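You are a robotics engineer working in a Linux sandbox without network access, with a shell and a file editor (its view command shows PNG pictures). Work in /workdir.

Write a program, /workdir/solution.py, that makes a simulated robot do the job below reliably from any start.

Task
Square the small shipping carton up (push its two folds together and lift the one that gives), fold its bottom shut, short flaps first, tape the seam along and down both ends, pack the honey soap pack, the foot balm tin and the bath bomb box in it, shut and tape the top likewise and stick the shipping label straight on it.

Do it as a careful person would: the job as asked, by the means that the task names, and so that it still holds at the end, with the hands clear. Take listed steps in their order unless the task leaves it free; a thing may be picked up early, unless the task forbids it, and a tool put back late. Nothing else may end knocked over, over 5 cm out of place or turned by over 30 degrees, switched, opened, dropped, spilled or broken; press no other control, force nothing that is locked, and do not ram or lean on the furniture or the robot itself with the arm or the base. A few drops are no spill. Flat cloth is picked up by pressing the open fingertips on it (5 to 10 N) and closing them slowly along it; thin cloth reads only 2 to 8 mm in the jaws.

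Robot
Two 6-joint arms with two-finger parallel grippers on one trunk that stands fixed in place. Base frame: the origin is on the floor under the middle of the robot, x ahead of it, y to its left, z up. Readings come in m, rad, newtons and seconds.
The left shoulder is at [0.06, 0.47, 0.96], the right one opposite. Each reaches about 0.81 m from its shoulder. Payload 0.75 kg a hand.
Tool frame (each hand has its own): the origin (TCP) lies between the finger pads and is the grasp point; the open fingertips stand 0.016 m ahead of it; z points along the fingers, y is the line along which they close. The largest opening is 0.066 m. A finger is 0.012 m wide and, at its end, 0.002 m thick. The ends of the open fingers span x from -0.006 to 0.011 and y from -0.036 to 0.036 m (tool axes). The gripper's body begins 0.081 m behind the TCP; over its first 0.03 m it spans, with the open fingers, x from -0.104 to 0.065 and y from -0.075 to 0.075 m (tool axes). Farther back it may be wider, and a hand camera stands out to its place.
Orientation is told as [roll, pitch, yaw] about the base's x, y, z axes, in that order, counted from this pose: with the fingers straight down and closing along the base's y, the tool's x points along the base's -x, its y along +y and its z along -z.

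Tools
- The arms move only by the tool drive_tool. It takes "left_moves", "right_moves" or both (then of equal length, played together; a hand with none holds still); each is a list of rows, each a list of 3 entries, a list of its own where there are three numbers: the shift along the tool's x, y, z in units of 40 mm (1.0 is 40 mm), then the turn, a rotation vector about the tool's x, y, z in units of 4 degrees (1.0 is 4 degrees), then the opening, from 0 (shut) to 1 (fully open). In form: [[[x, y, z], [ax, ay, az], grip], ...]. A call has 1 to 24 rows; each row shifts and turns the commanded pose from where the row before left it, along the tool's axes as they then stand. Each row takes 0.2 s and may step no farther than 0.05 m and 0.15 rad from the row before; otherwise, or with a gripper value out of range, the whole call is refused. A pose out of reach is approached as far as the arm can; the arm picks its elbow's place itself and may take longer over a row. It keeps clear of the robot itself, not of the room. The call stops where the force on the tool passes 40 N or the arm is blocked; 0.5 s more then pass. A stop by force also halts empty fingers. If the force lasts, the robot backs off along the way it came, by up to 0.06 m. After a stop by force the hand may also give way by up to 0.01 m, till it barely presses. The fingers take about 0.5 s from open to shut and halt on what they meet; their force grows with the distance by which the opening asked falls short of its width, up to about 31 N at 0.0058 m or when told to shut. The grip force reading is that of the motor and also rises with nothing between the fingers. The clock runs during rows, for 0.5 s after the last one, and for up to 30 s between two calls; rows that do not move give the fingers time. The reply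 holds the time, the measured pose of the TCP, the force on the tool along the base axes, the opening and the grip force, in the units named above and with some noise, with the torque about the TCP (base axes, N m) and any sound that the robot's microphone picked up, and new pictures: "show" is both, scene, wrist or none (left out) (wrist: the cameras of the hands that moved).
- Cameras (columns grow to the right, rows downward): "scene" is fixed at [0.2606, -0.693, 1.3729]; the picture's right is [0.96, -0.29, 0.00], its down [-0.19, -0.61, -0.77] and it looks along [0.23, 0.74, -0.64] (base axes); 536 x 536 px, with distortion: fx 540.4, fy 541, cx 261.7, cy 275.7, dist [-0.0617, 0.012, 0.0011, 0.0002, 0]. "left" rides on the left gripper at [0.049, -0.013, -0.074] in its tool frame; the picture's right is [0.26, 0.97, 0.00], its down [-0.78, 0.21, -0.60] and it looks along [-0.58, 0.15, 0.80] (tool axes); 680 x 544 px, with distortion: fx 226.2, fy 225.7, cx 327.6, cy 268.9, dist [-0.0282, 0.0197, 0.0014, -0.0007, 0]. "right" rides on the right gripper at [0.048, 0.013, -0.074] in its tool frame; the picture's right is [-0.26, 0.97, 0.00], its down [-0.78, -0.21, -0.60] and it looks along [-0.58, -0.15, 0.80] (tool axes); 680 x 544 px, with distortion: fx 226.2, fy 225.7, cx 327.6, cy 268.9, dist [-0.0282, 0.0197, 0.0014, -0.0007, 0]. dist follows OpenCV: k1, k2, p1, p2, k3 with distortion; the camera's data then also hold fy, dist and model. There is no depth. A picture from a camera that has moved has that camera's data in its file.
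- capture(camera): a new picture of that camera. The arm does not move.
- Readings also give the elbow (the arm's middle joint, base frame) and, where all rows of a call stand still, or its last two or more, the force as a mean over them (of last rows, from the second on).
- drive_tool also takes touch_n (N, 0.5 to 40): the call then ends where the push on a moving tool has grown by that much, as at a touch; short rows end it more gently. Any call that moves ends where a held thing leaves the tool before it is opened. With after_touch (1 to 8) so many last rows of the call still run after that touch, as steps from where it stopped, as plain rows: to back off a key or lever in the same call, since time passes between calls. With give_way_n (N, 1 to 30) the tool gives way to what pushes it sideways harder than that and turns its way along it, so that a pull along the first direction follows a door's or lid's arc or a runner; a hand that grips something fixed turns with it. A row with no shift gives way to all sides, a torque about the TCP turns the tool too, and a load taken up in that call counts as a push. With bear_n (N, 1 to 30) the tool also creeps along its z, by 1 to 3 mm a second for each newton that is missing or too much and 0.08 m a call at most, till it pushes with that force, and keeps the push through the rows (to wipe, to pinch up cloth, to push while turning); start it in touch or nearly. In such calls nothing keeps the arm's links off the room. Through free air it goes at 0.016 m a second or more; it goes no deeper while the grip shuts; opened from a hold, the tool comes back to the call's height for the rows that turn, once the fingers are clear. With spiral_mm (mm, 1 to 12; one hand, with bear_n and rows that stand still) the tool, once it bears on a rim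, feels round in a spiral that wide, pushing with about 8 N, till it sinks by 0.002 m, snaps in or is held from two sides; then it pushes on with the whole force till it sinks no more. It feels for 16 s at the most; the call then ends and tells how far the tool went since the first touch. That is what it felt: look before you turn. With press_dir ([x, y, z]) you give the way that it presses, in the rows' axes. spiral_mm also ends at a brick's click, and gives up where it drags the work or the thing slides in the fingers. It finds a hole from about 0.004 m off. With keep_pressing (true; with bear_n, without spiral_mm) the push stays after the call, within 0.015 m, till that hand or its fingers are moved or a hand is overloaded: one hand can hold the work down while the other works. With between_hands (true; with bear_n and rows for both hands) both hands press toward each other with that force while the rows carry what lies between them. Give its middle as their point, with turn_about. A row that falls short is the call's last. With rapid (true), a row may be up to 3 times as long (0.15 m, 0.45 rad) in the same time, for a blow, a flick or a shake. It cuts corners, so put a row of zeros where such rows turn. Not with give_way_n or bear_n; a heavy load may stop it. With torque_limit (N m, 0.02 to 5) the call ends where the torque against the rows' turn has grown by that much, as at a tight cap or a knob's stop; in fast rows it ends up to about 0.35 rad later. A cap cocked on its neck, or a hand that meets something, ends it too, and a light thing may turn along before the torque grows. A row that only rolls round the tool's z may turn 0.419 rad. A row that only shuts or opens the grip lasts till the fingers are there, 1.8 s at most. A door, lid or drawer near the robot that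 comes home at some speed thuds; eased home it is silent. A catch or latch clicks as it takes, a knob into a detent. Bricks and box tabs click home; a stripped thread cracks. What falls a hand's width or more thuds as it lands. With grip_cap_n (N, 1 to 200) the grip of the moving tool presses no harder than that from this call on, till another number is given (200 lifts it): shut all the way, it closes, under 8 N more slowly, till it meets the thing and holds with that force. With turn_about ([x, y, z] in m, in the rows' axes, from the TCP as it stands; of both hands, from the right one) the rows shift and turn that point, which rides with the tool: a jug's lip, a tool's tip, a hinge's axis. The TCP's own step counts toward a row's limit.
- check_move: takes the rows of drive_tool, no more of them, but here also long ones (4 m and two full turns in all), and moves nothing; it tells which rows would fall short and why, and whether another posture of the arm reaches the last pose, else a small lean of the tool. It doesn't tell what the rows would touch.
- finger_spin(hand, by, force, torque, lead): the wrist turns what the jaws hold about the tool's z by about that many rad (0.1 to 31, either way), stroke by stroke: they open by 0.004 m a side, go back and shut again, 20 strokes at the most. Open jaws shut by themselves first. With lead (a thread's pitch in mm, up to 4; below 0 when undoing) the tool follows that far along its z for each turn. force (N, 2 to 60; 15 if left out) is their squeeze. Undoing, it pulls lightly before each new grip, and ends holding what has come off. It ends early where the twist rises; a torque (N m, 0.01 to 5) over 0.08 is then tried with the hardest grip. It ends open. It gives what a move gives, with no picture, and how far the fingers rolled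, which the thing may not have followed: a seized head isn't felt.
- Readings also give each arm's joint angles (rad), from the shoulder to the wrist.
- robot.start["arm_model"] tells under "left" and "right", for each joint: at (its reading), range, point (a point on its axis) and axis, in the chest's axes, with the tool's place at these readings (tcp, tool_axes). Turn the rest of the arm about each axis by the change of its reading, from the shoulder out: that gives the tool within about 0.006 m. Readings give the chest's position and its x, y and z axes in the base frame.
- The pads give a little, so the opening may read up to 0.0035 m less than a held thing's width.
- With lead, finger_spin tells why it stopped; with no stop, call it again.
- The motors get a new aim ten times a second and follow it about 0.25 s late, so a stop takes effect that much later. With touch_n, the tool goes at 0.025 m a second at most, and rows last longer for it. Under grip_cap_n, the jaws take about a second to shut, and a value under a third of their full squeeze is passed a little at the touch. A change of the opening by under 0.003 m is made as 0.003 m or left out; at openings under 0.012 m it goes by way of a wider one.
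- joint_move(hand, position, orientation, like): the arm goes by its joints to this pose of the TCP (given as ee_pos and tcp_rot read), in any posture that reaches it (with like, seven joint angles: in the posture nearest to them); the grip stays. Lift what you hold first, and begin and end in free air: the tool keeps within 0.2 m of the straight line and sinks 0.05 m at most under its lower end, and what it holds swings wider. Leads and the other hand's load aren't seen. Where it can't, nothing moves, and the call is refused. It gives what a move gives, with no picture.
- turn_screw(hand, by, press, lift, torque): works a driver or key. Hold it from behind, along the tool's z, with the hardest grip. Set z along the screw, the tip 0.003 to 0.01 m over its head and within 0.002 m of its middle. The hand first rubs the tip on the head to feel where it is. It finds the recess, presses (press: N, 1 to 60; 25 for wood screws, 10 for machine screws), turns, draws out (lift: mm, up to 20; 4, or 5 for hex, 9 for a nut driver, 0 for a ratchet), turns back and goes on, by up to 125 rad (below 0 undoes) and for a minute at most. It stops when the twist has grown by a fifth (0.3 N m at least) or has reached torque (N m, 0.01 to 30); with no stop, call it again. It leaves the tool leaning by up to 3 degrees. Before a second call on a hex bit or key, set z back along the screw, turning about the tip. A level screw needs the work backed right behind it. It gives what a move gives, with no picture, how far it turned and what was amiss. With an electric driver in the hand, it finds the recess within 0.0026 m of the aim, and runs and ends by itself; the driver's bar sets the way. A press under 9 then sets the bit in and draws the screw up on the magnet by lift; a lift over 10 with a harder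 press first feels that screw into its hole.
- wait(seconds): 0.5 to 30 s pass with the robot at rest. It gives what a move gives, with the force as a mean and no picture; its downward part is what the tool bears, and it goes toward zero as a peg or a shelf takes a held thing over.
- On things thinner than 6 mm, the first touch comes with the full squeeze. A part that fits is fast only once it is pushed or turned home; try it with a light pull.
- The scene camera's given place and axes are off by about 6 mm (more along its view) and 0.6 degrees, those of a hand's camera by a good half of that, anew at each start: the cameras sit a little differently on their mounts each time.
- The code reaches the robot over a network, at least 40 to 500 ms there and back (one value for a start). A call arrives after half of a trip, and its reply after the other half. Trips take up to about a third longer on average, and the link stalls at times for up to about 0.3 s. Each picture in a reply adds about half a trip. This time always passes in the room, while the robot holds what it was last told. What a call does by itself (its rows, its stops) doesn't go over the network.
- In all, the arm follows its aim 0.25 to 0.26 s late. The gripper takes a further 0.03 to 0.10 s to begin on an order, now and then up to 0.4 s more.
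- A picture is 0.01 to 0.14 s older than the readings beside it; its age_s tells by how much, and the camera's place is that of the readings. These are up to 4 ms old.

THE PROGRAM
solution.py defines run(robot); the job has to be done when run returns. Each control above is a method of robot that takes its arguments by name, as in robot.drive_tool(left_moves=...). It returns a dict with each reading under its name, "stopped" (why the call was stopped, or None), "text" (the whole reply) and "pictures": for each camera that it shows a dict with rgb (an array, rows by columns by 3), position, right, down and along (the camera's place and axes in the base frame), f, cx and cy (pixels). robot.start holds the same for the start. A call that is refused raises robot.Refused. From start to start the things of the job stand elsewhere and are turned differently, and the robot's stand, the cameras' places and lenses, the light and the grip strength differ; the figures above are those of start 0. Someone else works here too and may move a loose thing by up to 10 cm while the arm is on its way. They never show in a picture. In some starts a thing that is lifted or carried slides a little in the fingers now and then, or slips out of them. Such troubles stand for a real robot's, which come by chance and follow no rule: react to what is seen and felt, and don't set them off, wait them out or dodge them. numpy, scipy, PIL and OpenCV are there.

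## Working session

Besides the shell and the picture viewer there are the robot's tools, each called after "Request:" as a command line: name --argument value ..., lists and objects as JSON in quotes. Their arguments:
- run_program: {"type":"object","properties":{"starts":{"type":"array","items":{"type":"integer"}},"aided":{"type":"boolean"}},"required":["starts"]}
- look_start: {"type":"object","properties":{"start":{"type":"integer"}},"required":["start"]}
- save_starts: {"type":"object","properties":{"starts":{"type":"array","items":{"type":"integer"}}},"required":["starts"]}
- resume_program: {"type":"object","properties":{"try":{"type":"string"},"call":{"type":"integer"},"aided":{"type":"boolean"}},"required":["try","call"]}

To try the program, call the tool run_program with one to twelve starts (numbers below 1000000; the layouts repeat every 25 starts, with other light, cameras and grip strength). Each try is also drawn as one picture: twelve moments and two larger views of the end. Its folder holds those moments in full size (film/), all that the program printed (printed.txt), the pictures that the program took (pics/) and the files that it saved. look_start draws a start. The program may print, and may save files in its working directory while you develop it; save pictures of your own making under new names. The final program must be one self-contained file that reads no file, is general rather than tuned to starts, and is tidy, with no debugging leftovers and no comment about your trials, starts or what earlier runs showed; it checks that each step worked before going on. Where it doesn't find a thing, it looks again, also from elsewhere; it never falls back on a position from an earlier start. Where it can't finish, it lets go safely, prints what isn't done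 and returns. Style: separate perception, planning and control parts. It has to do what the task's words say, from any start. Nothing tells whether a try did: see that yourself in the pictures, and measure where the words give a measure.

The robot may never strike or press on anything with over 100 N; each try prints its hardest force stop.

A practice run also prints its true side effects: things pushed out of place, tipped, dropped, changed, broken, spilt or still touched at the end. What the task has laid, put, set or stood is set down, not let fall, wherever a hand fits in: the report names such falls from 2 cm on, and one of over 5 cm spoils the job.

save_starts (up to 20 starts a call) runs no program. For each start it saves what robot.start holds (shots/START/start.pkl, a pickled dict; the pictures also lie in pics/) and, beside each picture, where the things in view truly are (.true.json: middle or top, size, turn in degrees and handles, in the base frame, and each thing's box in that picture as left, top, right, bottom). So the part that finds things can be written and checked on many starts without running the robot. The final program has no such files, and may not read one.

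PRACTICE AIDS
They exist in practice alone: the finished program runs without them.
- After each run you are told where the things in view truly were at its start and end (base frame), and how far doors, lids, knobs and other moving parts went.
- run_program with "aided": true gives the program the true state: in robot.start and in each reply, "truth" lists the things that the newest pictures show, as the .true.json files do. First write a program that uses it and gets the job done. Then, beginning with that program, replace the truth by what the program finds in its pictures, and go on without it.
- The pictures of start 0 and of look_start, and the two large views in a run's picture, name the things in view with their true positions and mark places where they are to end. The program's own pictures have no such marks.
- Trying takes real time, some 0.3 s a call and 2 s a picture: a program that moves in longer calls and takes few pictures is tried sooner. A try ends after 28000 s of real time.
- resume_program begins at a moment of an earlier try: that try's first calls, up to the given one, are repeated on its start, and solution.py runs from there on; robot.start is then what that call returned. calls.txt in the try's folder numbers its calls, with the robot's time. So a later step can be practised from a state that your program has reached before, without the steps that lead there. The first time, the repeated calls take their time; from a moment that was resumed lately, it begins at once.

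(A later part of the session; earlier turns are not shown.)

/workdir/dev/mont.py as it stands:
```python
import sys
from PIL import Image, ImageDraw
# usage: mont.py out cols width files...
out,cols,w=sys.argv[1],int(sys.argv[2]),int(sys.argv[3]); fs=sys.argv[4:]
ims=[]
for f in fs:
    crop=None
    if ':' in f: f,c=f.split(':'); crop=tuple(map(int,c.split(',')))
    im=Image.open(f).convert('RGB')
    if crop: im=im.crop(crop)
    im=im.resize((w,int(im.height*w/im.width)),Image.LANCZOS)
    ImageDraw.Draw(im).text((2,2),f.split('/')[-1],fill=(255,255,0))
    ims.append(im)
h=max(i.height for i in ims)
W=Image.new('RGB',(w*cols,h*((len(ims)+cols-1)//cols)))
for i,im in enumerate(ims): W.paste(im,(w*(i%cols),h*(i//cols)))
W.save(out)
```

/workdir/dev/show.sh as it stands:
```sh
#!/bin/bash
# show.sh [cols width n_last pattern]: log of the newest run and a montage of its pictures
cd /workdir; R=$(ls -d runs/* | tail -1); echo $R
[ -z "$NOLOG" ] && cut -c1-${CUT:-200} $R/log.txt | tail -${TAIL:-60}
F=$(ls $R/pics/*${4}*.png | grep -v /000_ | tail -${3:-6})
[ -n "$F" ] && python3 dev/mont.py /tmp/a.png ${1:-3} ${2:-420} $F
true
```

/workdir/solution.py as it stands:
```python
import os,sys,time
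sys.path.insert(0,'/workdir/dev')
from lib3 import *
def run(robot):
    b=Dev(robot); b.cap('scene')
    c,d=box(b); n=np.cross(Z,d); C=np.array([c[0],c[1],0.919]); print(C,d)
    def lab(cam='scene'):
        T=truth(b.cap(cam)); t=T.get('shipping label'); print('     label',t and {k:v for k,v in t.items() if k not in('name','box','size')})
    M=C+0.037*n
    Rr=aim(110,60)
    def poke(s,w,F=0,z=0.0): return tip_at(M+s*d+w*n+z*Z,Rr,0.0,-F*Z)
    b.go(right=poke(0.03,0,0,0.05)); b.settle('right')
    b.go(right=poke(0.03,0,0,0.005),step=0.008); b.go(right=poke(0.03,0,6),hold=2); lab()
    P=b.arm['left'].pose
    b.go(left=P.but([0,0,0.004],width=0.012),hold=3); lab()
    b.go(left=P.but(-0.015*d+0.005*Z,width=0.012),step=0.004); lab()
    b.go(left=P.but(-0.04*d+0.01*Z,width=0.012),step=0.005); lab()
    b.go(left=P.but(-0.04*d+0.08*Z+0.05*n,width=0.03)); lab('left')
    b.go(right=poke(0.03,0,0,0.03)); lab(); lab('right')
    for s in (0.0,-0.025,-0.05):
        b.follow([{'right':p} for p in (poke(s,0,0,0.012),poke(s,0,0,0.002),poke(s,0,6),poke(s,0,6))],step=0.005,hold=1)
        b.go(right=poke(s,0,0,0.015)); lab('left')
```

Request:
resume_program --try "runs/057_start2" --call 257 --aided true

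```text
start 2: the program ran to its end; ended at 521 s after 27 calls; force stops 0; side effects: none; picture: runs/058_start2/film.png
truly, at the start (base frame, m): small shipping carton middle [0.445, -0.145, 0.742], turned -90.0 degrees; honey soap pack middle [0.461, 0.181, 0.754], turned 15.0 degrees; small shipping carton inside top [0.4, -0.145, 0.818], turned -90.0 degrees; foot balm tin middle [0.426, 0.086, 0.756], turned -16.0 degrees; bath bomb box middle [0.329, 0.103, 0.761], turned 121.0 degrees; shipping label middle [0.585, 0.125, 0.815], turned -90.0 degrees; small shipping carton left bottom flap middle [0.36, -0.11, 0.748], turned to 0.0 degrees (shut 90.0, open 0.0); small shipping carton front bottom flap middle [0.356, -0.145, 0.742], turned to 0.0 degrees (shut 90.0, open 0.0); small shipping carton back bottom flap middle [0.356, -0.295, 0.751], turned to 0.0 degrees (shut 90.0, open 0.0); small shipping carton left wall middle [0.445, -0.11, 0.748], turned to 2.0 degrees (shut 90.0, open 0.0); small shipping carton back wall middle [0.445, -0.295, 0.751], turned to 178.0 degrees (shut 90.0, open 0.0); label feeder middle [0.611, 0.125, 0.777], turned -90.0 degrees; small shipping carton left top flap middle [0.53, -0.11, 0.748], turned to 0.0 degrees (shut 90.0, open 0.0); small shipping carton front top flap middle [0.534, -0.145, 0.742], turned to 0.0 degrees (shut 90.0, open 0.0); small shipping carton back top flap middle [0.534, -0.295, 0.751], turned to 0.0 degrees (shut 90.0, open 0.0)
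truly, at the end (base frame, m): small shipping carton middle [0.351, -0.106, 0.866], turned -23.0 degrees; honey soap pack middle [0.461, 0.181, 0.754], turned 15.0 degrees; small shipping carton inside top [0.381, -0.036, 0.911], turned -23.0 degrees; foot balm tin middle [0.424, 0.104, 0.756], turned -15.0 degrees; bath bomb box middle [0.326, 0.113, 0.761], turned 112.0 degrees; shipping label middle [0.398, -0.004, 0.919], turned -113.0 degrees; small shipping carton back bottom flap middle [0.395, 0.001, 0.917], turned to 90.3 degrees (shut 90.0, open 0.0); small shipping carton left bottom flap middle [0.313, -0.006, 0.909], turned to 96.4 degrees (shut 90.0, open 0.0); small shipping carton front bottom flap middle [0.366, -0.071, 0.917], turned to 90.3 degrees (shut 90.0, open 0.0); small shipping carton back wall middle [0.41, 0.036, 0.866], turned to 89.4 degrees (shut 90.0, open 0.0); small shipping carton left wall middle [0.278, 0.009, 0.866], turned to 90.6 degrees (shut 90.0, open 0.0); small shipping carton right bottom flap middle [0.448, -0.065, 0.913], turned to 90.0 degrees (shut 90.0, open 0.0); small shipping carton right wall middle [0.483, -0.079, 0.866], turned to 90.6 degrees (shut 90.0, open 0.0); small shipping carton back top flap middle [0.41, 0.035, 0.778], turned to 0.7 degrees (shut 90.0, open 0.0); small shipping carton left top flap middle [0.279, 0.009, 0.782], turned to 0.9 degrees (shut 90.0, open 0.0); small shipping carton front top flap middle [0.351, -0.106, 0.778], turned to 1.0 degrees (shut 90.0, open 0.0)
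truly, parts that move: small shipping carton left bottom flap turns from 90 (shut) to 0 (open) degrees: 0 at the start, 0 to 96.5 on the way, 96.4 at the end; small shipping carton front bottom flap turns from 90 (shut) to 0 (open) degrees: 0 at the start, 0 to 90.3 on the way, 90.3 at the end; small shipping carton back bottom flap turns from 90 (shut) to 0 (open) degrees: 0 at the start, 0 to 90.4 on the way, 90.3 at the end; small shipping carton left wall turns from 90 (shut) to 0 (open) degrees: 2 at the start, 2 to 90.6 on the way, 90.6 at the end; small shipping carton back wall turns from 90 (shut) to 0 (open) degrees: 178 at the start, 89.4 to 178 on the way, 89.4 at the end; small shipping carton left top flap turns from 90 (shut) to 0 (open) degrees: 0 at the start, 0 to 0.9 on the way, 0.9 at the end; small shipping carton front top flap turns from 90 (shut) to 0 (open) degrees: 0 at the start, -0.8 to 1.2 on the way, 1 at the end; small shipping carton back top flap turns from 90 (shut) to 0 (open) degrees: 0 at the start, -0.6 to 0.7 on the way, 0.7 at the end
```

```bash
cd /workdir && CUT=220 dev/show.sh 4 420 11
```

```text
runs/058_start2
restored /workdir/runs/057_start2/data.pkl 
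   cap C[0.351, -0.107, 0.866] y-23.0 t90 Bb=90 Bt=-0 bw=89 Fb=90 Ft=1 Lb=96 lw=91 Rb=90 rw=91
[ 0.382 -0.037  0.919] [ 0.9205 -0.3907  0.    ]
[] t=492 R[ 0.427 -0.021  0.982] e[-0.  1. -1.] F[-3. -3. -1.] w0 a0.4
[] t=493 R[ 0.427 -0.022  0.985] e[ 1. -0.  2.] F[3. 3. 0.] w0 a0.2
[] t=494 R[ 0.428 -0.024  0.983] e[ 1. -2. -0.] F[ 3.  3. -0.] w0 a0.7
[] t=496 R[ 0.427 -0.025  0.937] e[ 0. -3. -1.] F[-0.  0.  1.] w0 a0.4
[] t=497 R[ 0.428 -0.025  0.937] e[ 1. -3.  4.] F[-2. -2. 11.] w0 a0.6
      C[0.351, -0.107, 0.866] y-23.0 t90 Bb=90 Bt=0 bw=89 Fb=90 Ft=1 Lb=96 lw=91 Rb=90 rw=91
     label {'centre': [0.399, -0.004, 0.925], 'yaw': -113.0, 'tilt': 0, 'foot_top_z': [0.918, 0.932]}
[] t=499 L[0.348 0.018 0.936] e[ 1.  1. -1.] F[ 1. -1. -1.] w12 a0.5
      C[0.351, -0.106, 0.866] y-23.0 t90 Bb=90 Bt=0 bw=89 Fb=90 Ft=0 Lb=96 lw=91 Rb=90 rw=91
     label {'centre': [0.398, -0.004, 0.924], 'yaw': -113.0, 'tilt': 0, 'foot_top_z': [0.918, 0.93]}
[] t=501 L[0.333 0.022 0.936] e[-0. -1. -1.] F[ 0. -2. -1.] w12 a0.5
   cap C[0.351, -0.106, 0.866] y-23.0 t90 Bb=90 Bt=1 bw=89 Fb=90 Ft=0 Lb=96 lw=91 Rb=90 rw=91
     label {'centre': [0.398, -0.003, 0.919], 'yaw': -113.0, 'tilt': 0, 'foot_top_z': [0.918, 0.919]}
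[] t=503 L[0.311 0.032 0.942] e[ 0. -0. -1.] F[ 1. -3. -0.] w12 a0.5
     label {'centre': [0.398, -0.003, 0.919], 'yaw': -113.0, 'tilt': 0, 'foot_top_z': [0.918, 0.919]}
[] t=506 L[0.329 0.077 1.013] e[-1. -2.  0.] F[ 1. -2. -1.] w30 a0.4
   cap C[0.351, -0.106, 0.866] y-23.0 t90 Bb=90 bw=89 Fb=90 Ft=0 Lb=96 Lt=1 lw=91
     label {'centre': [0.398, -0.003, 0.919], 'yaw': -113.0, 'tilt': 0, 'foot_top_z': [0.918, 0.919]}
[] t=507 R[ 0.43  -0.025  0.963] e[ 3. -3.  0.] F[ 1. -0. -1.] w0 a0.7
      C[0.351, -0.106, 0.866] y-23.0 t90 Bb=90 bw=89 Fb=90 Ft=1 Lb=96 Lt=1 lw=91
     label {'centre': [0.398, -0.004, 0.919], 'yaw': -113.0, 'tilt': 0, 'foot_top_z': [0.919, 0.919]}
   cap C[0.351, -0.106, 0.866] y-23.0 t90 Bb=90 bw=89 Fb=90 Ft=1 Lb=96 Lt=1 lw=91 Rb=90 rw=91
     label {'centre': [0.398, -0.004, 0.919], 'yaw': -113.0, 'tilt': 0, 'foot_top_z': [0.919, 0.919]}
[] t=511 R[ 0.4   -0.009  0.936] e[1. 1. 3.] F[ 0. -1. 11.] w0 a0.7
      C[0.352, -0.105, 0.866] y-23.0 t90 Bb=90 bw=89 Fb=90 Ft=-1 Lb=96 Lt=1 lw=91 Rb=90 rw=91
[] t=512 R[ 0.4   -0.01   0.948] e[1. 1. 1.] F[ 0. -1. -1.] w0 a0.4
      C[0.351, -0.106, 0.866] y-23.0 t90 Bb=90 bw=89 Fb=90 Ft=1 Lb=96 Lt=1 lw=91 Rb=90 rw=91
     label {'centre': [0.398, -0.004, 0.919], 'yaw': -113.0, 'tilt': 0, 'foot_top_z': [0.919, 0.919]}
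[] t=515 R[ 0.377 -0.001  0.936] e[1. 0. 3.] F[ 0. -2. 10.] w0 a0.6
      C[0.352, -0.105, 0.866] y-23.0 t90 Bb=90 bw=89 Fb=90 Ft=-0 Lb=96 Lt=1 lw=91 Rb=90 rw=91
[] t=516 R[ 0.376 -0.001  0.948] e[ 0. -0. -0.] F[ 0.  0. -2.] w0 a0.2
      C[0.351, -0.106, 0.866] y-23.0 t90 Bb=90 bw=89 Fb=90 Ft=1 Lb=96 Lt=1 lw=91 Rb=90 rw=91
     label {'centre': [0.398, -0.003, 0.919], 'yaw': -113.0, 'tilt': 0, 'foot_top_z': [0.919, 0.919]}
[] t=520 R[0.354 0.009 0.937] e[0. 0. 4.] F[ 0. -1.  9.] w0 a0.7
      C[0.352, -0.105, 0.866] y-23.0 t90 Bb=90 bw=89 Fb=90 Ft=0 Lb=96 Lt=1 lw=91 Rb=90 rw=91
[] t=520 R[0.353 0.008 0.947] e[ 0. -1. -1.] F[ 0.  0. -0.] w0 a0.5
      C[0.351, -0.106, 0.866] y-23.0 t90 Bb=90 bw=89 Fb=90 Ft=1 Lb=96 Lt=1 lw=91 Rb=90 rw=91
   cap C[0.351, -0.106, 0.866] y-23.0 t90 Bb=90 Bt=1 bw=89 Fb=90 Ft=1 Lb=96 Lt=1 lw=91 Rb=90 rw=91
     label {'centre': [0.398, -0.004, 0.919], 'yaw': -113.0, 'tilt': 0, 'foot_top_z': [0.919, 0.919]}
```

View /tmp/a.png

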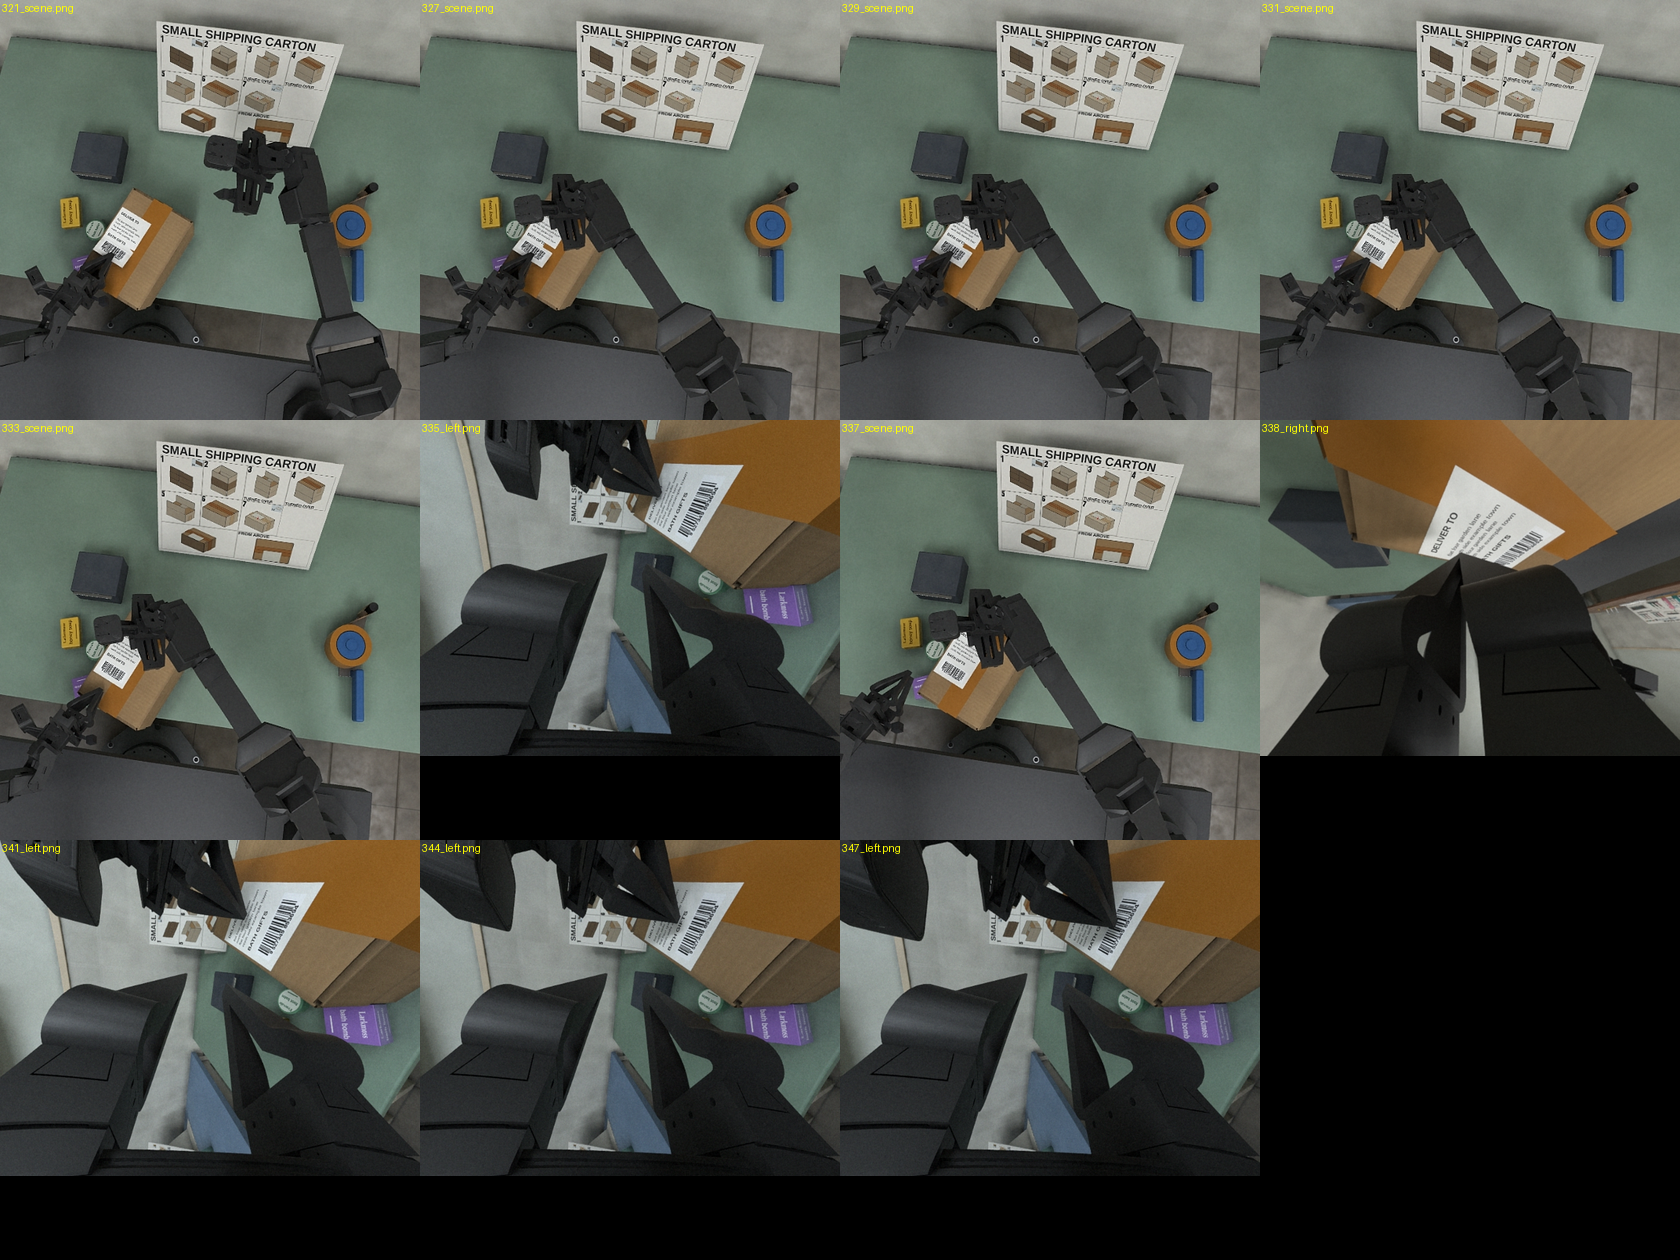

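```bash
cd /workdir
for r in 017 019 026; do echo "=== $r"; cat runs/${r}_start2/solution.py | grep -v '^import\|^sys.path\|^from'; cut -c1-170 runs/${r}_start2/log.txt | grep -v '^   cap' | head -60; done
```

```text
=== 017
def run(robot):
    b=Bot1(robot)
    X=0.445; A=-0.035; C=-0.405; Z=0.74
    RL=aim(-90,70); RR=aim(90,50)
    def right(K,el):
        R=aim(90,el,90); d=R[:,1]*(-np.sign(R[1,1]))
        return np.array(K)-0.016*R[:,2]-0.033*d,R
    b.jm('left',np.array([X+0.005,A+0.004,Z+0.07])-0.016*RL[:,2],RL)
    b.jm('right',np.array([X,C-0.015,Z+0.07])-0.016*RR[:,2],RR)
    b.by('down',left=[0,0,-0.035],right=[0,0,-0.04],hold=1)
    b.by('tL',left=[0,0,-0.05],step=0.005,kw=dict(touch_n=4))
    b.by('tR',right=[0,0,-0.05],step=0.005,kw=dict(touch_n=4))
    b.by('in',right=[0,0.052,0.001],step=0.01,hold=1)
    p0=b.cmd['right'][0]
    def arc(t): return (p0+[0,0.15*(1-np.cos(np.radians(t)))-np.interp(t,[15,45],[0,0.015]),0.145*np.sin(np.radians(t))],RR)
    for a,c in ((0,10),(10,20),(20,60)):
        b.path([{'right':arc(t)} for t in np.arange(a+2.5,c+1,2.5)],tag='arc%d'%c,hold=1)
    b.cap('scene')
    b.path([{'right':arc(t)} for t in np.arange(55,20,-5)],tag='back')
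    b.by('off',right=[0,-0.06,0.0],hold=1)
    b.cap('scene')
    T=truth(b.last); Cp=np.array(T['C back wall']['pivot']); print(Cp)
    b.by('up',right=[0,0,0.05])
    b.to('turn',right=right(Cp+[0,-0.015,0.04],70))
    b.to('down',right=right(Cp+[0,-0.015,-0.016],70))
    B=T['C']['centre'][1]-0.11; th0=T['C left wall']['now']
    def K(th):
        dy=np.interp(th,[0,45,90],[0.012,0.012,0.004]); dz=np.interp(th,[0,60,100,170],[0.016,0.022,0.022,0.0])
        t=np.radians(th)
        return [X,B-0.15*np.cos(t)+dy,Z+0.006+0.15*np.sin(t)-dz]
    for a,c in ((th0,50),(50,80)):
        if a==50:
            p,R=b.cmd['left']; tip=p+0.016*R[:,2]; R=aim(-90,47)
            b.to('tilt',left=(tip-0.016*R[:,2]+[0,0,0.006],R))
        b.path([{'right':right(K(t),70)} for t in np.arange(a+2.5,c+1,2.5)],tag='arc%d'%c,hold=1)
        b.cap('scene')
    b.by('Lback',left=[0,0.03,0.02],step=0.01)
    b.by('Lback',left=[0,0.12,0.12],step=0.03)
    b.cap('scene')
    for a,c in ((80,110),(110,130)):
        b.path([{'right':right(K(t),np.interp(t,[90,170],[70,88]))} for t in np.arange(a+2.5,c+1,2.5)],tag='arc%d'%c,hold=1)
        b.cap('scene')
J left t=2.2 None err mm [ -6.2   3.7 -13.6] deg [ 1.8  1.3 -0.1] [0.836, 1.016, 0.0, 0.778, 0.251, 1.136, -0.813]
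J right t=5.4 None err mm [-2.1  0.7 -2.9] deg [-0.2  0.4  0.3] [-0.223, 0.492, 0.0, 1.918, 0.782, 1.08, -2.302]
[down] t=7 L[ 0.446 -0.025  0.783] e[-4.  1. -7.] F[0. 0. 0.] w66 R[ 0.441 -0.429  0.779] e[-4.  1. -4.] F[-1.  1.  2.] w66
      C[0.445, -0.145, 0.742] y-90.0 t0 Bb=0 Bt=0 bw=178 Fb=0 Ft=0 Lb=0 Lt=0 lw=2
STOP stopped in row 7 (left hand): the force on the tool changed by as much as was asked; the c
[tL] t=9 L[ 0.446 -0.024  0.757] e[0. 0. 0.] F[-1.  0.  3.] w66
STOP stopped in row 8 (right hand): the force on the tool changed by as much as was asked; the 
[tR] t=11 R[ 0.44  -0.428  0.754] e[0. 0. 0.] F[-1. -0.  4.] w66
[in] t=14 R[ 0.448 -0.405  0.754] e[  7. -29.  -1.] F[ -1. -12.   5.] w66
      C[0.452, -0.133, 0.742] y-92.0 t0 Bb=0 Bt=0 bw=178 Fb=0 Ft=0 Lb=0 Lt=0 lw=2
[arc10] t=15 R[ 0.448 -0.403  0.774] e[  7. -29.  -6.] F[  1. -12.  -2.] w66
      C[0.453, -0.132, 0.742] y-92.0 t0 Bb=0 Bt=0 bw=171 Fb=0 Ft=0 Lb=0 Lt=0 lw=9
[arc20] t=17 R[ 0.448 -0.397  0.798] e[  8. -27.  -6.] F[  2. -11.   1.] w66
      C[0.453, -0.133, 0.742] y-92.0 t0 Bb=0 Bt=0 bw=161 Fb=0 Ft=0 Lb=0 Lt=0 lw=19
[arc60] t=21 R[ 0.445 -0.332  0.879] e[  5. -16.  -2.] F[-0. -7.  6.] w66
      C[0.452, -0.134, 0.742] y-92.0 t0 Bb=0 Bt=0 bw=120 Fb=0 Ft=0 Lb=0 Lt=0 lw=60
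[back] t=24 R[ 0.448 -0.387  0.82 ] e[  8. -20.   4.] F[ -0. -11.   7.] w66
      C[0.453, -0.133, 0.742] y-92.0 t0 Bt=0 bw=152 Fb=0 Ft=0 Lb=0 Lt=0 lw=28 Rb=-0 Rt=-0 rw=28
[off] t=26 R[ 0.44  -0.427  0.818] e[-1.  0.  1.] F[-2.  1.  1.] w66
      C[0.448, -0.141, 0.742] y-90.0 t0 bw=160 Fb=0 Ft=0 Lb=0 Lt=0 lw=20 Rb=-0 Rt=-0 rw=20
[ 0.45  -0.392  0.795]
[up] t=27 R[ 0.437 -0.426  0.859] e[-3.  1. -7.] F[-0.  1. -2.] w66
[turn] t=31 R[ 0.448 -0.384  0.861] e[-2. -3. -0.] F[-2. -0. -0.] w66
      C[0.448, -0.142, 0.742] y-90.0 t0 Bb=0 Bt=0 bw=160 Fb=0 Ft=0 Lb=0 Lt=0 lw=20
[down] t=33 R[ 0.453 -0.385  0.809] e[ 3. -3.  4.] F[-0. -1.  1.] w66
[arc50] t=36 R[ 0.445 -0.322  0.857] e[  0. -12.  -9.] F[-1. -4.  0.] w66
      C[0.449, -0.14, 0.742] y-91.0 t0 Bb=0 Bt=0 bw=133 Fb=0 Ft=0 Lb=0 Lt=0 lw=47
[tilt] t=38 L[ 0.451 -0.015  0.757] e[ 5.  3. -3.] F[2. 1. 2.] w66
      C[0.448, -0.138, 0.744] y-91.0 t1 Bb=0 Bt=0 bw=133 Fb=0 Ft=1 Lb=0 Lt=0 lw=47 Rb=-0 Rt=-0
[arc80] t=42 R[ 0.45  -0.258  0.896] e[  5. -12.  -2.] F[-3. -4.  1.] w66
      C[0.449, -0.139, 0.745] y-90.0 t1 Bb=0 Bt=0 bw=103 Fb=0 Ft=1 Lb=0 Lt=0 lw=77 Rb=-0 Rt=-0
[Lback] t=44 L[0.446 0.014 0.768] e[ -1.   3. -11.] F[ 3. -1. -4.] w66
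      C[0.447, -0.109, 0.755] y-89.0 t1 Bb=0 Bt=0 bw=114 Fb=0 Ft=1 Lb=0 Lt=0 lw=66 Rb=-0 Rt=-0
[Lback] t=46 L[0.446 0.131 0.897] e[-0. -1. -3.] F[ 3. -1. -1.] w66
      C[0.443, -0.059, 0.742] y-87.0 t0 Bb=0 Bt=0 bw=155 Ft=1 Lb=0 Lt=0 lw=25 Rb=-0 Rt=-0
[arc110] t=49 R[ 0.448 -0.173  0.888] e[ 3. -5. -4.] F[-2. -1.  0.] w66
[arc130] t=52 R[ 0.449 -0.127  0.866] e[ 4. -6. -4.] F[-2. -2.  1.] w66
=== 019
def run(robot):
    b=Bot1(robot)
    X=0.445; A=-0.035; C=-0.405; Z=0.74
    def right(K,el):
        R=aim(90,el,90); d=R[:,1]*(-np.sign(R[1,1]))
        return np.array(K)-0.016*R[:,2]-0.033*d,R
    def tip(p,R): return p+0.016*R[:,2]+0.033*R[:,1]*(-np.sign(R[1,1]))
    b.by('on',right=[0,0.032,0],step=0.005,hold=1)
    pd=(b.cmd['right'][1].T@[0,0,-1]).tolist()
    b.by('press',right=[0,0,0],hold=12,kw=dict(bear_n=12,press_dir=pd,keep_pressing=True))
    print(b.last['text'][:500])
    b.cap('scene')
    b.by('Lback',left=[0,0.03,0.005],step=0.005)
    b.by('Lback',left=[0,0.12,0.12],step=0.03)
    b.cap('scene')
    K0=tip(*b.cmd['right'])
    def K(th):
        t=np.radians(th)
        return K0+[0,-0.15*np.cos(t),0.15*(np.sin(t)-1)]
    for a,c in ((90,110),(110,130)):
        b.path([{'right':right(K(t),70)} for t in np.arange(a+2.5,c+1,2.5)],tag='arc%d'%c,hold=0,bear_n=6,press_dir=pd,keep_pressing=True)
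        b.cap('scene')
    print(b.last['text'][:500])
    b.cmd['right']=b.meas('right')
    K1=tip(*b.cmd['right'])
    for th in (145,160,170):
        b.to('down%d'%th,right=right([K1[0],K1[1],Z+0.15*np.sin(np.radians(th))],np.interp(th,[130,170],[70,88])),step=0.005,hold=1)
    b.cap('scene')
    b.by('up',right=[0,0,0.10],step=0.005,hold=1)
    b.cap('scene')
    b.by('up',right=[0,-0.03,0.08],step=0.005,hold=1)
    b.cap('scene')
restored /workdir/runs/017_start2/data.pkl arc80
[on] t=44 R[ 0.45  -0.224  0.9  ] e[  5. -10.   2.] F[-4. -6.  6.] w66
      C[0.449, -0.139, 0.745] y-90.0 t2 Bb=0 Bt=0 bw=88 Ft=1 Lb=0 Lt=0 lw=92 Rb=-0 Rt=-0 rw=92
[press] t=47 R[ 0.452 -0.223  0.9  ] e[ 7. -9.  2.] F[-5. -5. 13.] w66
      C[0.45, -0.139, 0.744] y-90.0 t2 Bb=0 Bt=0 bw=88 Ft=1 Lb=0 Lt=0 lw=92 Rb=-0 Rt=-0 rw=92
time: 47.4
left_ee_pos: [0.4513, -0.0138, 0.7569]
left_tcp_rot: [-0.007, -0.748, -1.548]
left_ft_force: [1.2, 2.1, -1.1]
left_mean force: [1.86, 1.38, -1.0]
left_moment: [-0.36, 0.09, -0.05]
left_grip_width: 0.0659
left_grasp_force: 0.1
left_joint angles: [0.73, 0.967, 0.0, 1.239, 1.007, 0.635, -1.573]
left_elbow: [0.27, 0.283, 1.081]
right_ee_pos: [0.4519, -0.2228, 0.8996]
right_tcp_rot: [0.34, -0.01, -0.021]
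right_ft_force: [-4.8, -5.4, 12.7]
right_mean force: [-4.72, -5.59, 11.81]
right_still
[Lback] t=50 L[0.443 0.009 0.757] e[-3. -2. -7.] F[ 3. -1. -2.] w66
      C[0.452, -0.139, 0.742] y-89.0 t0 Bb=0 Bt=0 bw=85 Fb=0 Lb=0 Lt=0 lw=95 Rb=-0 Rt=-0 rw=95
[Lback] t=52 L[0.445 0.13  0.882] e[-1. -1. -2.] F[ 3. -1. -1.] w66
      C[0.452, -0.139, 0.742] y-89.0 t0 Bb=0 Bt=0 bw=85 Ft=1 Lb=0 Lt=0 lw=95 Rb=-0 Rt=-0 rw=95
[arc110] t=55 R[ 0.45  -0.169  0.882] e[ 5. -6. -7.] F[-1. -1.  3.] w66
      C[0.452, -0.138, 0.742] y-89.0 t0 Bb=0 Bt=0 bw=64 Ft=1 Lb=0 Lt=0 lw=116 Rb=-0 Rt=-0 rw=116
[arc130] t=57 R[ 0.456 -0.126  0.856] e[11. -9. -7.] F[-4. -5. 14.] w66
      C[0.458, -0.127, 0.742] y-89.0 t0 Bb=0 Bt=0 bw=45 Fb=0 Ft=1 Lb=0 lw=135 Rb=-0 Rt=-0 rw=135
time: 57.4
left_ee_pos: [0.4438, 0.1309, 0.8825]
left_tcp_rot: [-0.002, -0.756, -1.571]
left_ft_force: [2.4, -1.6, -1.0]
left_moment: [-0.03, -0.01, -0.02]
left_grip_width: 0.0659
left_grasp_force: 0.0
left_joint angles: [0.483, 0.469, 0.0, 1.716, 0.976, 0.824, -1.733]
left_elbow: [0.2269, 0.382, 1.201]
right_ee_pos: [0.456, -0.1264, 0.8561]
right_tcp_rot: [0.346, -0.014, -0.021]
right_ft_force: [-4.5, -5.3, 14.2]
right_still pressing with: 6
right_moment: [-0.49, 0.2, 0.02]
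right_grip_width: 0.
[down145] t=59 R[ 0.458 -0.122  0.857] e[2. 2. 8.] F[-3. -6. 14.] w66
      C[0.459, -0.124, 0.742] y-89.0 t0 Bb=0 Bt=0 bw=45 Fb=0 Ft=1 Lb=0 lw=135 Rb=-0 Rt=-0 rw=135
STOP stopped in row 9 (right hand): the force on the tool passed its limit at 42 N (the reading
[down160] t=62 R[ 0.465 -0.111  0.86 ] e[0. 0. 0.] F[1. 0. 4.] w66
      C[0.467, -0.115, 0.742] y-89.0 t0 Bb=0 Bt=-3 bw=45 Fb=0 Ft=1 Lb=0 lw=135 Rb=-0 Rt=-0 rw=135
     * stops so far 1, the hardest at 42 N
STOP stopped in row 12 (right hand): the force on the tool passed its limit at 42 N (the readin
[down170] t=65 R[ 0.468 -0.11   0.862] e[0. 0. 0.] F[ 0. -1.  3.] w66
      C[0.468, -0.114, 0.742] y-90.0 t0 Bb=0 Bt=-4 bw=45 Fb=0 Ft=1 Lb=0 lw=135 Rb=-0 Rt=-0 rw=135
     * stops so far 2, the hardest at 42 N
[up] t=70 R[ 0.465 -0.111  0.948] e[ -2.  -1. -14.] F[-0.  0. -1.] w66
      C[0.466, -0.085, 0.742] y-90.0 t0 Bb=0 Bt=-1 bw=88 Lb=0 Lt=1 lw=92 Rb=-0 Rt=-0 rw=92
     * stops so far 2, the hardest at 42 N
[up] t=75 R[ 0.466 -0.137  1.028] e[ -1.   2. -14.] F[-0.  2. -2.] w66
     * stops so far 2, the hardest at 42 N
=== 026
def run(robot):
    b=Bot1(robot)
    c=np.array([0.466,-0.083,0.828])
    RL=Ry(np.radians(-25))@aim(-90,0); RR=aim(90,0,90)
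    if RR[0,0]<0: RR=aim(90,0,-90)
    def both(c,a=0,gap=0.0,F=0,dl=0.0):
        Q=Ry(np.radians(a))
        return dict(left=wz('left',tipto(c+[0,0.111+gap,0.01+dl],Q@RL),[0,-F]),right=wz('right',tipto(c+[0,-0.111-gap,0.007+dl*.4],Q@RR),[0,F]))
    b.to('up',left=(b.cmd['left'][0]+[0,0,0.06],b.cmd['left'][1],0.0),right=(b.cmd['right'][0]+[0,-0.15,0],b.cmd['right'][1],1),step=0.04)
    w=both(c+[-0.03,0,0.16],gap=0.04)
    b.jm('left',*w['left'],flip=True); b.jm('right',*w['right'],flip=True)
    b.to('down',**both(c+[0,0,0.05],gap=0.02))
    b.to('down',**both(c,gap=0.02),hold=1)
    b.to('in',**both(c,F=2),step=0.01,hold=1); b.to('in',**both(c,F=15),step=0.01,hold=1)
    b.to('lift',**both(c+[0,0,0.04],F=15,dl=0.012),step=0.01,hold=1)
    c=np.array([0.39,-0.06,0.93])
    b.to('lift',**both(c,F=15,dl=0.012),step=0.01,hold=1)
    b.path([both(c,a,F=15,dl=0.012) for a in range(5,91,5)],tag='turn',hold=1)
    b.cap('scene')
    b.to('down',**both(c+[0,0,-0.055],90,F=15),step=0.01,hold=1)
    b.to('down',**both(c+[0,0,-0.07],90,F=15),step=0.01,hold=1)
    b.to('out',**both(c+[0,0,-0.07],90,gap=0.03),step=0.01,hold=1)
    b.cap('scene')
restored /workdir/runs/019_start2/data.pkl up
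[up] t=77 L[0.44  0.132 0.931] e[ -6.   1. -13.] F[ 0. -0. -2.] w0 a1 R[ 0.468 -0.287  1.038] e[ 1.  3. -4.] F[2. 0. 1.] w66 a1
      C[0.466, -0.085, 0.742] y-90.0 t0 Bb=0 Bt=-1 bw=88 Fb=1 Lb=0 Lt=1 lw=92 Rb=-0 Rt=-0 rw=92
J left t=80.5 None err mm [-1.1 -1.7 -4.1] deg [ 0.5 -0.2 -0.2] [0.464, 0.499, 0.0, 1.798, -1.258, -1.225, 0.353]
J right t=84.9 None err mm [-1.1  1.6 -4.5] deg [-0.4  0.9  0.3] [0.058, 0.405, 0.0, 1.991, -1.536, -1.531, -0.812]
[down] t=87 L[0.465 0.068 0.879] e[-1.  4. -9.] F[-2.  1.  2.] w0 a2 R[ 0.462 -0.234  0.878] e[-4. -4. -7.] F[-2. -0.  1.] w66 a1
      C[0.466, -0.085, 0.742] y-90.0 t0 Bb=0 Bt=-1 bw=88 Ft=1 Lb=0 Lt=1 lw=92 Rb=-0 Rt=-0 rw=92
[down] t=88 L[0.464 0.068 0.827] e[ -2.   4. -11.] F[-2.  0.  2.] w0 a2 R[ 0.462 -0.232  0.828] e[-4. -2. -7.] F[-2.  0.  1.] w66 a2
[in] t=90 L[0.458 0.044 0.829] e[-4.  4. -9.] F[-2.  1.  2.] w0 a1 R[ 0.46  -0.209  0.829] e[-3. -3. -6.] F[-2. -0.  2.] w66 a1
      C[0.466, -0.085, 0.742] y-90.0 t0 Bb=0 Bt=-1 bw=90 Fb=1 Ft=1 Lb=0 Lt=1 lw=90 Rb=-0 Rt=-0 rw=90
[in] t=92 L[0.458 0.044 0.828] e[26. 29. -9.] F[ 0. 13.  2.] w0 a4 R[ 0.46  -0.208  0.828] e[ 15. -28.  -6.] F[ -0. -12.   1.] w66 a4
      C[0.467, -0.085, 0.742] y-90.0 t0 Bb=0 Bt=-1 bw=90 Fb=1 Ft=1 Lb=0 Lt=1 lw=90 Rb=-0 Rt=-0 rw=90
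[lift] t=94 L[0.456 0.042 0.862] e[ 24.  28. -28.] F[ 1. 13. -2.] w0 a4 R[ 0.463 -0.208  0.865] e[ 18. -28. -15.] F[  3. -12.  -2.] w66 a5
      C[0.466, -0.086, 0.777] y-89.0 t1 Bb=0 Bt=-1 bw=91 Ft=1 Lb=0 Lt=1 lw=89 Rb=-0 Rt=-0 rw=89
[lift] t=97 L[0.382 0.064 0.934] e[ 18.  17. -19.] F[ 2. 10. -2.] w0 a4 R[ 0.39  -0.187  0.93 ] e[ 18. -20. -11.] F[  3. -11.  -3.] w66 a4
      C[0.392, -0.064, 0.845] y-89.0 t1 Bb=0 Bt=-1 bw=89 Ft=1 Lb=0 Lt=1 lw=91 Rb=-0 Rt=-0 rw=91
[turn] t=102 L[0.38  0.064 0.935] e[ 15.  17. -17.] F[-1. 12. -0.] w0 a3 R[ 0.388 -0.187  0.929] e[ 16. -20. -13.] F[  2. -11.  -3.] w66 a4
      C[0.304, -0.059, 0.935] y-83.0 t91 Bb=0 Bt=-1 bw=100 Fb=1 Lb=0 Lt=1 lw=80 Rb=-0 Rt=-0 rw=80
[down] t=104 L[0.374 0.064 0.874] e[ 10.  17. -11.] F[-4. 12.  2.] w0 a3 R[ 0.386 -0.187  0.875] e[ 14. -20.  -7.] F[  0. -13.   2.] w66 a4
      C[0.3, -0.059, 0.877] y-82.0 t91 Bb=0 Bt=-1 bw=101 Fb=1 Lb=0 Lt=1 lw=79 Rb=-0 Rt=-0 rw=79
[down] t=106 L[0.377 0.062 0.869] e[13. 15. -1.] F[-3. 13.  8.] w0 a2 R[ 0.387 -0.189  0.863] e[ 16. -21.  -4.] F[  0. -15.   2.] w66 a4
      C[0.301, -0.061, 0.869] y-82.0 t90 Bb=0 Bt=1 bw=101 Fb=1 Lb=0 Lt=1 lw=79 Rb=-0 Rt=-0 rw=79
[out] t=108 L[0.387 0.097 0.86 ] e[ -3.   0. -10.] F[ 2. -1. -1.] w0 a1 R[ 0.388 -0.216  0.862] e[-2.  1. -5.] F[1. 0. 0.] w66 a1
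      C[0.296, -0.062, 0.866] y-83.0 t90 Bb=0 Bt=0 bw=99 Ft=2 Lb=0 Lt=1 lw=81 Rb=-0 Rt=-0 rw=81
```

```bash
cd /workdir && for r in 032 035 036 038 041 044; do echo "=== $r"; cat runs/${r}_start2/solution.py | grep -v '^import\|^sys.path\|^from'; done
```

```text
=== 032
def run(robot):
    b=Bot1(robot)
    b.by('away',right=[-0.05,-0.25,0.02],step=0.04)
    b.by('open',left=[0,0,0,0.5],hold=2)
    c,d=box(b); Q=Rz(np.arctan2(d[1],d[0])+np.pi/2)
    H=flap(b,'left bottom')[0]
    b.to('retilt',left=(H+[0,0,0.068],Q@aim(0,115)),hold=1)
    b.by('grip',left=[0,0,0,0],hold=3)
    b.by('lift',left=[0,0,0.018])
    c,d=box(b)
    b.path(carry(b,c,np.array([0.39,-0.08,c[2]])-c,[0,0,-np.arctan2(d[1],d[0])],12,('left',)),tag='turn',hold=1)
    b.by('down',left=[0,0,-0.018],hold=1)
    c,d=box(b); n=np.cross(Z,d); print(c,d)
    H=flap(b,'front bottom')[0]; print(H)
    R=aim(0,70); F=H+0.06*d+[0,0,0.066]
    b.to('pre',right=(F+[0,0,0.06],R,0.6),step=0.03); b.to('pre',right=(F,R),hold=1); b.by('grip',right=[0,0,0,0],hold=3)
    b.cap('scene')
    b.by('open',left=[0,0,0,0.45],hold=2); b.by('up',left=[0,0,0.06],step=0.03)
    c,d=box(b); n=np.cross(Z,d)
    H=flap(b,'left bottom')[0]
    def P(a): return hookpose(H,d,n,a,np.interp(a,[0,45,90,135],[70,75,85,88]),25,off=-0.015,dz=0.008,w=0.03)
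    p,R,g=P(-10); b.to('pre',left=(p+[0,0,0.05],R,g)); b.to('pre',left=P(-10),hold=1)
    lo=-10
    for a in (20,40,70,110,150,160):
        b.path([{'left':P(t)} for t in np.linspace(lo,a,int((a-lo)/7)+1)[1:]],tag='fold%d'%a,hold=1); lo=a
    b.cap('scene')
    b.path([{'left':P(t)} for t in np.arange(150,60,-15)],tag='back',hold=1)
    b.by('up',left=[0,0.04,0.09],step=0.03); b.by('away',left=[0,0.2,0.0],step=0.04); b.cap('scene')
=== 035
def run(robot):
    b=Bot1(robot)
    c,d=box(b); n=np.cross(Z,d)
    H=flap(b,'left bottom')[0]; hold=b.cmd['right']
    def P(a):
        F=np.interp(a,[0,20,28,50],[0,8,8,2])
        t=hookpose(H,d,n,a,np.interp(a,[0,45,90,135],[70,75,85,88]),25,off=np.interp(a,[20,70],[-0.015,-0.038]),dz=np.interp(a,[0,60],[0.012,0.008]),w=0.03,r=np.interp(a,[30,90],[0.064,0.052]))
        return {'left':wz('left',t,F*d),'right':wz('right',hold,-F*d)}
    b.by('up',left=[-0.03,0.05,0.04],step=0.03)
    p,R,g=P(-10)['left']; b.jm('left',p+[0,0,0.06],R,flip=False); b.path([P(-10)],tag='pre',hold=1)
    lo=-10
    for a in (10,20,30,40,70,110,150,160):
        b.path([P(t) for t in np.linspace(lo,a,int((a-lo)/7)+2)[1:]],tag='fold%d'%a,hold=1); lo=a
    b.cap('scene')
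    b.path([P(t) for t in np.arange(150,60,-15)],tag='back',hold=1)
    b.by('up',left=[0,0.04,0.09],step=0.03); b.by('away',left=[0,0.2,0.0],step=0.04)
    c,d=box(b); n=np.cross(Z,d)
    HF=flap(b,'front bottom')[0]; HB=flap(b,'back bottom')[0]
    def B(H,nin,off,a,r=0.062):
        el=np.interp(a,[0,90],[10,22]); R=aim(np.degrees(np.arctan2(nin[1],nin[0])),el); a=np.radians(a)
        return tipto(H+off*d+r*(np.sin(a)*nin+np.cos(a)*Z)+0.008*(-np.cos(a)*nin+np.sin(a)*Z)+[0,0,0.01],R,1.0)
    def W(a):
        F=np.interp(a,[0,20,28,50],[0,12,12,3])
        return {'left':wz('left',B(HB,-n,0.04,a),-F*n),'right':wz('right',hold,F*n)}
    t=W(-25)['left']; b.jm('left',t[0]+[0,0,0.03],t[1])
    b.path([W(-15)],tag='pre',hold=1)
    lo=-15
    for a in (10,15,20,25,30,45,60):
        b.path([W(t) for t in np.linspace(lo,a,int((a-lo)/5)+1)[1:]],tag='fold%d'%a,hold=1); lo=a
    b.path([W(t) for t in (40,20)],tag='back',hold=1); b.by('away',left=[0,0.08,0],hold=1); b.to('rel',right=hold,hold=1); b.cap('scene')
    HF=flap(b,'front bottom')[0]
    b.by('press',right=[0,0,-0.008],hold=1)
    for i in range(5): b.path(carry(b,HF-[0,0,0.008],w=-d*np.radians(8),n=2,hands=('right',)),tag='bend',hold=1)
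    b.cap('scene')
=== 036
def run(robot):
    b=Bot1(robot)
    c,d=box(b); n=np.cross(Z,d)
    p,R=b.cmd['left']; tip=p+0.016*R[:,2]-0.015*R[:,1]*np.sign(R[:,1]@d)
    b.path(carry(b,tip,w=n*np.radians(10),n=2,hands=('left',)),tag='tilt',hold=1)
    for i in range(6):
        b.by('push',left=list(-0.006*d),hold=1)
    b.by('back',left=list(0.06*d),hold=1)
    b.by('up',left=[0,0,0.1],hold=1)
    b.by('up',left=[0,0.04,0.07],step=0.03); b.by('away',left=[0,0.2,0.0],step=0.04)
    b.cap('scene')
=== 038
def run(robot):
    b=Bot1(robot)
    p,R=b.cmd['left']
    b.to('back',left=(p+[0.045,0,0.01],Ry(np.radians(-20))@R)); b.by('up',left=[0,0,0.08]); b.by('up',left=[0,0.04,0.08],step=0.03); b.by('away',left=[0,0.2,0.0],step=0.04)
    c,d=box(b); n=np.cross(Z,d); hold=b.cmd['right']
    HB=flap(b,'back bottom')[0]
    def B(H,nin,off,a,r=0.062):
        el=np.interp(a,[0,90],[10,24]); R=aim(np.degrees(np.arctan2(nin[1],nin[0])),el); a=np.radians(a)
        return tipto(H+off*d+r*(np.sin(a)*nin+np.cos(a)*Z)+0.008*(-np.cos(a)*nin+np.sin(a)*Z)+[0,0,0.008],R,1.0)
    def W(a):
        F=np.interp(a,[0,15,30,70],[0,7,7,0])
        return {'left':wz('left',B(HB,-n,0.0,a),-F*n),'right':wz('right',hold,F*n)}
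    t=W(-25)['left']; b.jm('left',t[0]+[0,0,0.03],t[1])
    b.path([W(-15)],tag='pre',hold=1)
    lo=-15
    for a in (20,30,45,60,90):
        b.path([W(t) for t in np.linspace(lo,a,int((a-lo)/5)+1)[1:]],tag='fold%d'%a,hold=1); lo=a
    b.by('press',left=[0,0,-0.018],hold=1)
    b.by('open',right=[0,0,0,0.5],hold=2); b.by('up',right=[0,0,0.06]); b.by('away',right=[0,-0.12,0.02],step=0.04); b.cap('scene')
    HF=flap(b,'front bottom')[0]; hl=b.cmd['left']
    def W(a):
        F=np.interp(a,[0,15,30,70],[0,7,7,0])
        return {'right':wz('right',B(HF,n,0.015,a,0.06),F*n),'left':wz('left',hl,-0.5*F*n)}
    t=W(-25)['right']; b.jm('right',t[0]+[0,0,0.03],t[1])
    b.path([W(-15)],tag='pre',hold=1)
    lo=-15
    for a in (20,30,45,60,90):
        b.path([W(t) for t in np.linspace(lo,a,int((a-lo)/5)+1)[1:]],tag='fold%d'%a,hold=1); lo=a
    b.by('press',right=[0,0,-0.01],hold=1); b.cap('scene')
=== 041
def run(robot):
    b=Bot1(robot)
    b.last=robot.wait(seconds=30); b.report(('left',),'wait')
    b.by('up',left=[0,0.03,0.08],hold=1); b.by('away',left=[0,0.2,0.03],step=0.04)
    c,d=box(b); yaw=np.degrees(np.arctan2(d[1],d[0])); print(c,d)
    b.by('lift',right=[0,0,0.025],hold=1)
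    b.path(carry(b,c,d=[0.39-c[0],-0.04-c[1],0],w=Z*np.radians(-25-yaw),n=5,hands=('right',)),tag='turn')
    b.by('set',right=[0,0,-0.025],hold=1)
    c,d=box(b); n=np.cross(Z,d); hold=b.cmd['right']
    HB=flap(b,'back bottom')[0]; a0=flap(b,'back bottom')[2]
    def W(a):
        F=np.interp(a,[0,30,60,90],[0,2,3,0])
        return {'left':wz('left',forkpose(HB,-n,a,xs=-d),-F*n),'right':wz('right',hold,F*n)}
    p,R,g=W(a0-15)['left']; b.jm('left',p+0.03*n+0.02*Z,R)
    b.path([W(a0-15)],tag='pre',hold=1)
    lo=a0-15
    for a in (70,90):
        b.path([W(t) for t in np.linspace(lo,a,int((a-lo)/5)+1)[1:]],tag='fold%d'%a,hold=1); lo=a
    b.by('press',left=[0,0,-0.015],hold=1); b.cap('scene')
    b.by('open',right=[0,0,0,0.5],hold=2); b.by('up',right=[0,0,0.06]); b.by('away',right=list(-0.1*n+0.02*Z),step=0.04)
    c,d=box(b); n=np.cross(Z,d)
    HF=flap(b,'front bottom')[0]; hl=b.cmd['left']
    def W(a):
        F=np.interp(a,[-10,0,15,30,80],[0,2,7,7,0])
        return {'right':wz('right',forkpose(HF,n,a,e=np.interp(a,[0,90],[35,55]),r=np.interp(a,[30,90],[0.062,0.052]),xs=-d,dz=0.005),F*n),'left':wz('left',hl,-F*n)}
    t=W(-25)['right']; b.jm('right',t[0]+[0,0,0.02],t[1])
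    b.path([W(-15)],tag='pre',hold=1)
    lo=-15
    for a in (20,30,45,60,90):
        b.path([W(t) for t in np.linspace(lo,a,int((a-lo)/5)+1)[1:]],tag='fold%d'%a,hold=1); lo=a
    b.by('press',right=[0,0,-0.012],hold=1); b.cap('scene')
=== 044
def run(robot):
    b=Bot1(robot)
    c,d=box(b); n=np.cross(Z,d); t=-d; top=flap(b,'back bottom')[0][2]; print(top)
    C=np.array([c[0],c[1],top])
    b.by('more',right=[0,0,-0.008],hold=1)
    b.by('up',left=list(0.03*n+0.08*Z),right=list(-0.03*n+0.08*Z),hold=1)
    b.jm('right',[0.42,-0.553,0.95],aim(0,90),flip=False)
    def V(a,r=0.062):
        R=frame(-Z-t*np.interp(a,[48,80],[0.3,0.0]),x=t)
        a=np.radians(a); return (C+0.07*t+(r*np.cos(a)+0.016+0.004)*Z,R,2*(0.077-r*np.sin(a))/0.066)
    b.by('up',left=[0,0.02,0.08])
    p,R,g=V(48); b.to('over',left=(p+0.07*Z+0.02*t,frame(-Z-0.6*t,x=t),g)); b.to('pre',left=(p+0.02*Z,R,g),hold=1)
    b.path([{'left':V(a)} for a in range(50,91,5)],tag='both',hold=1)
    b.by('press',left=[0,0,-0.008],hold=1); b.by('press',left=[0,0,-0.008],hold=1); b.cap('scene')
    T=truth(b.cap('right')); g=T['blue tape gun']; print(g)
    yaw=np.radians(g['yaw']); u=np.array([np.cos(yaw),np.sin(yaw),0]); v=np.array([-u[1],u[0],0])
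    o=np.array(g['centre'])+0.1415*u-0.0505*v
    R=aim(g['yaw'],90)
    p=o-0.195*u+0.033*v; p[2]=0.762
    b.to(right=(p+[0,0,0.06],R,0.7)); b.to(right=(p,R,0.7),step=0.01); b.to('grip',right=(p,R,0),hold=4)
    b.to('lift',right=(p+[0,0,0.24],R),step=0.012,hold=1); gs(b)
    b.to('yaw',right=([0.45,-0.45,1.08],aim(-90,90)),hold=1); gs(b)
    b.to('tilt',right=gunpose(C-0.17*t+0.0*Z,t,0),hold=1); gs(b)
    b.to('pre',right=gunpose(C-0.15*t-0.025*Z,t,-25),hold=1); gs(b); b.cap('scene'); b.cap('left')
    for k in range(5):
        b.by('in',right=list(0.008*t),hold=1); gs(b)
    b.cap('scene'); b.cap('left')
```

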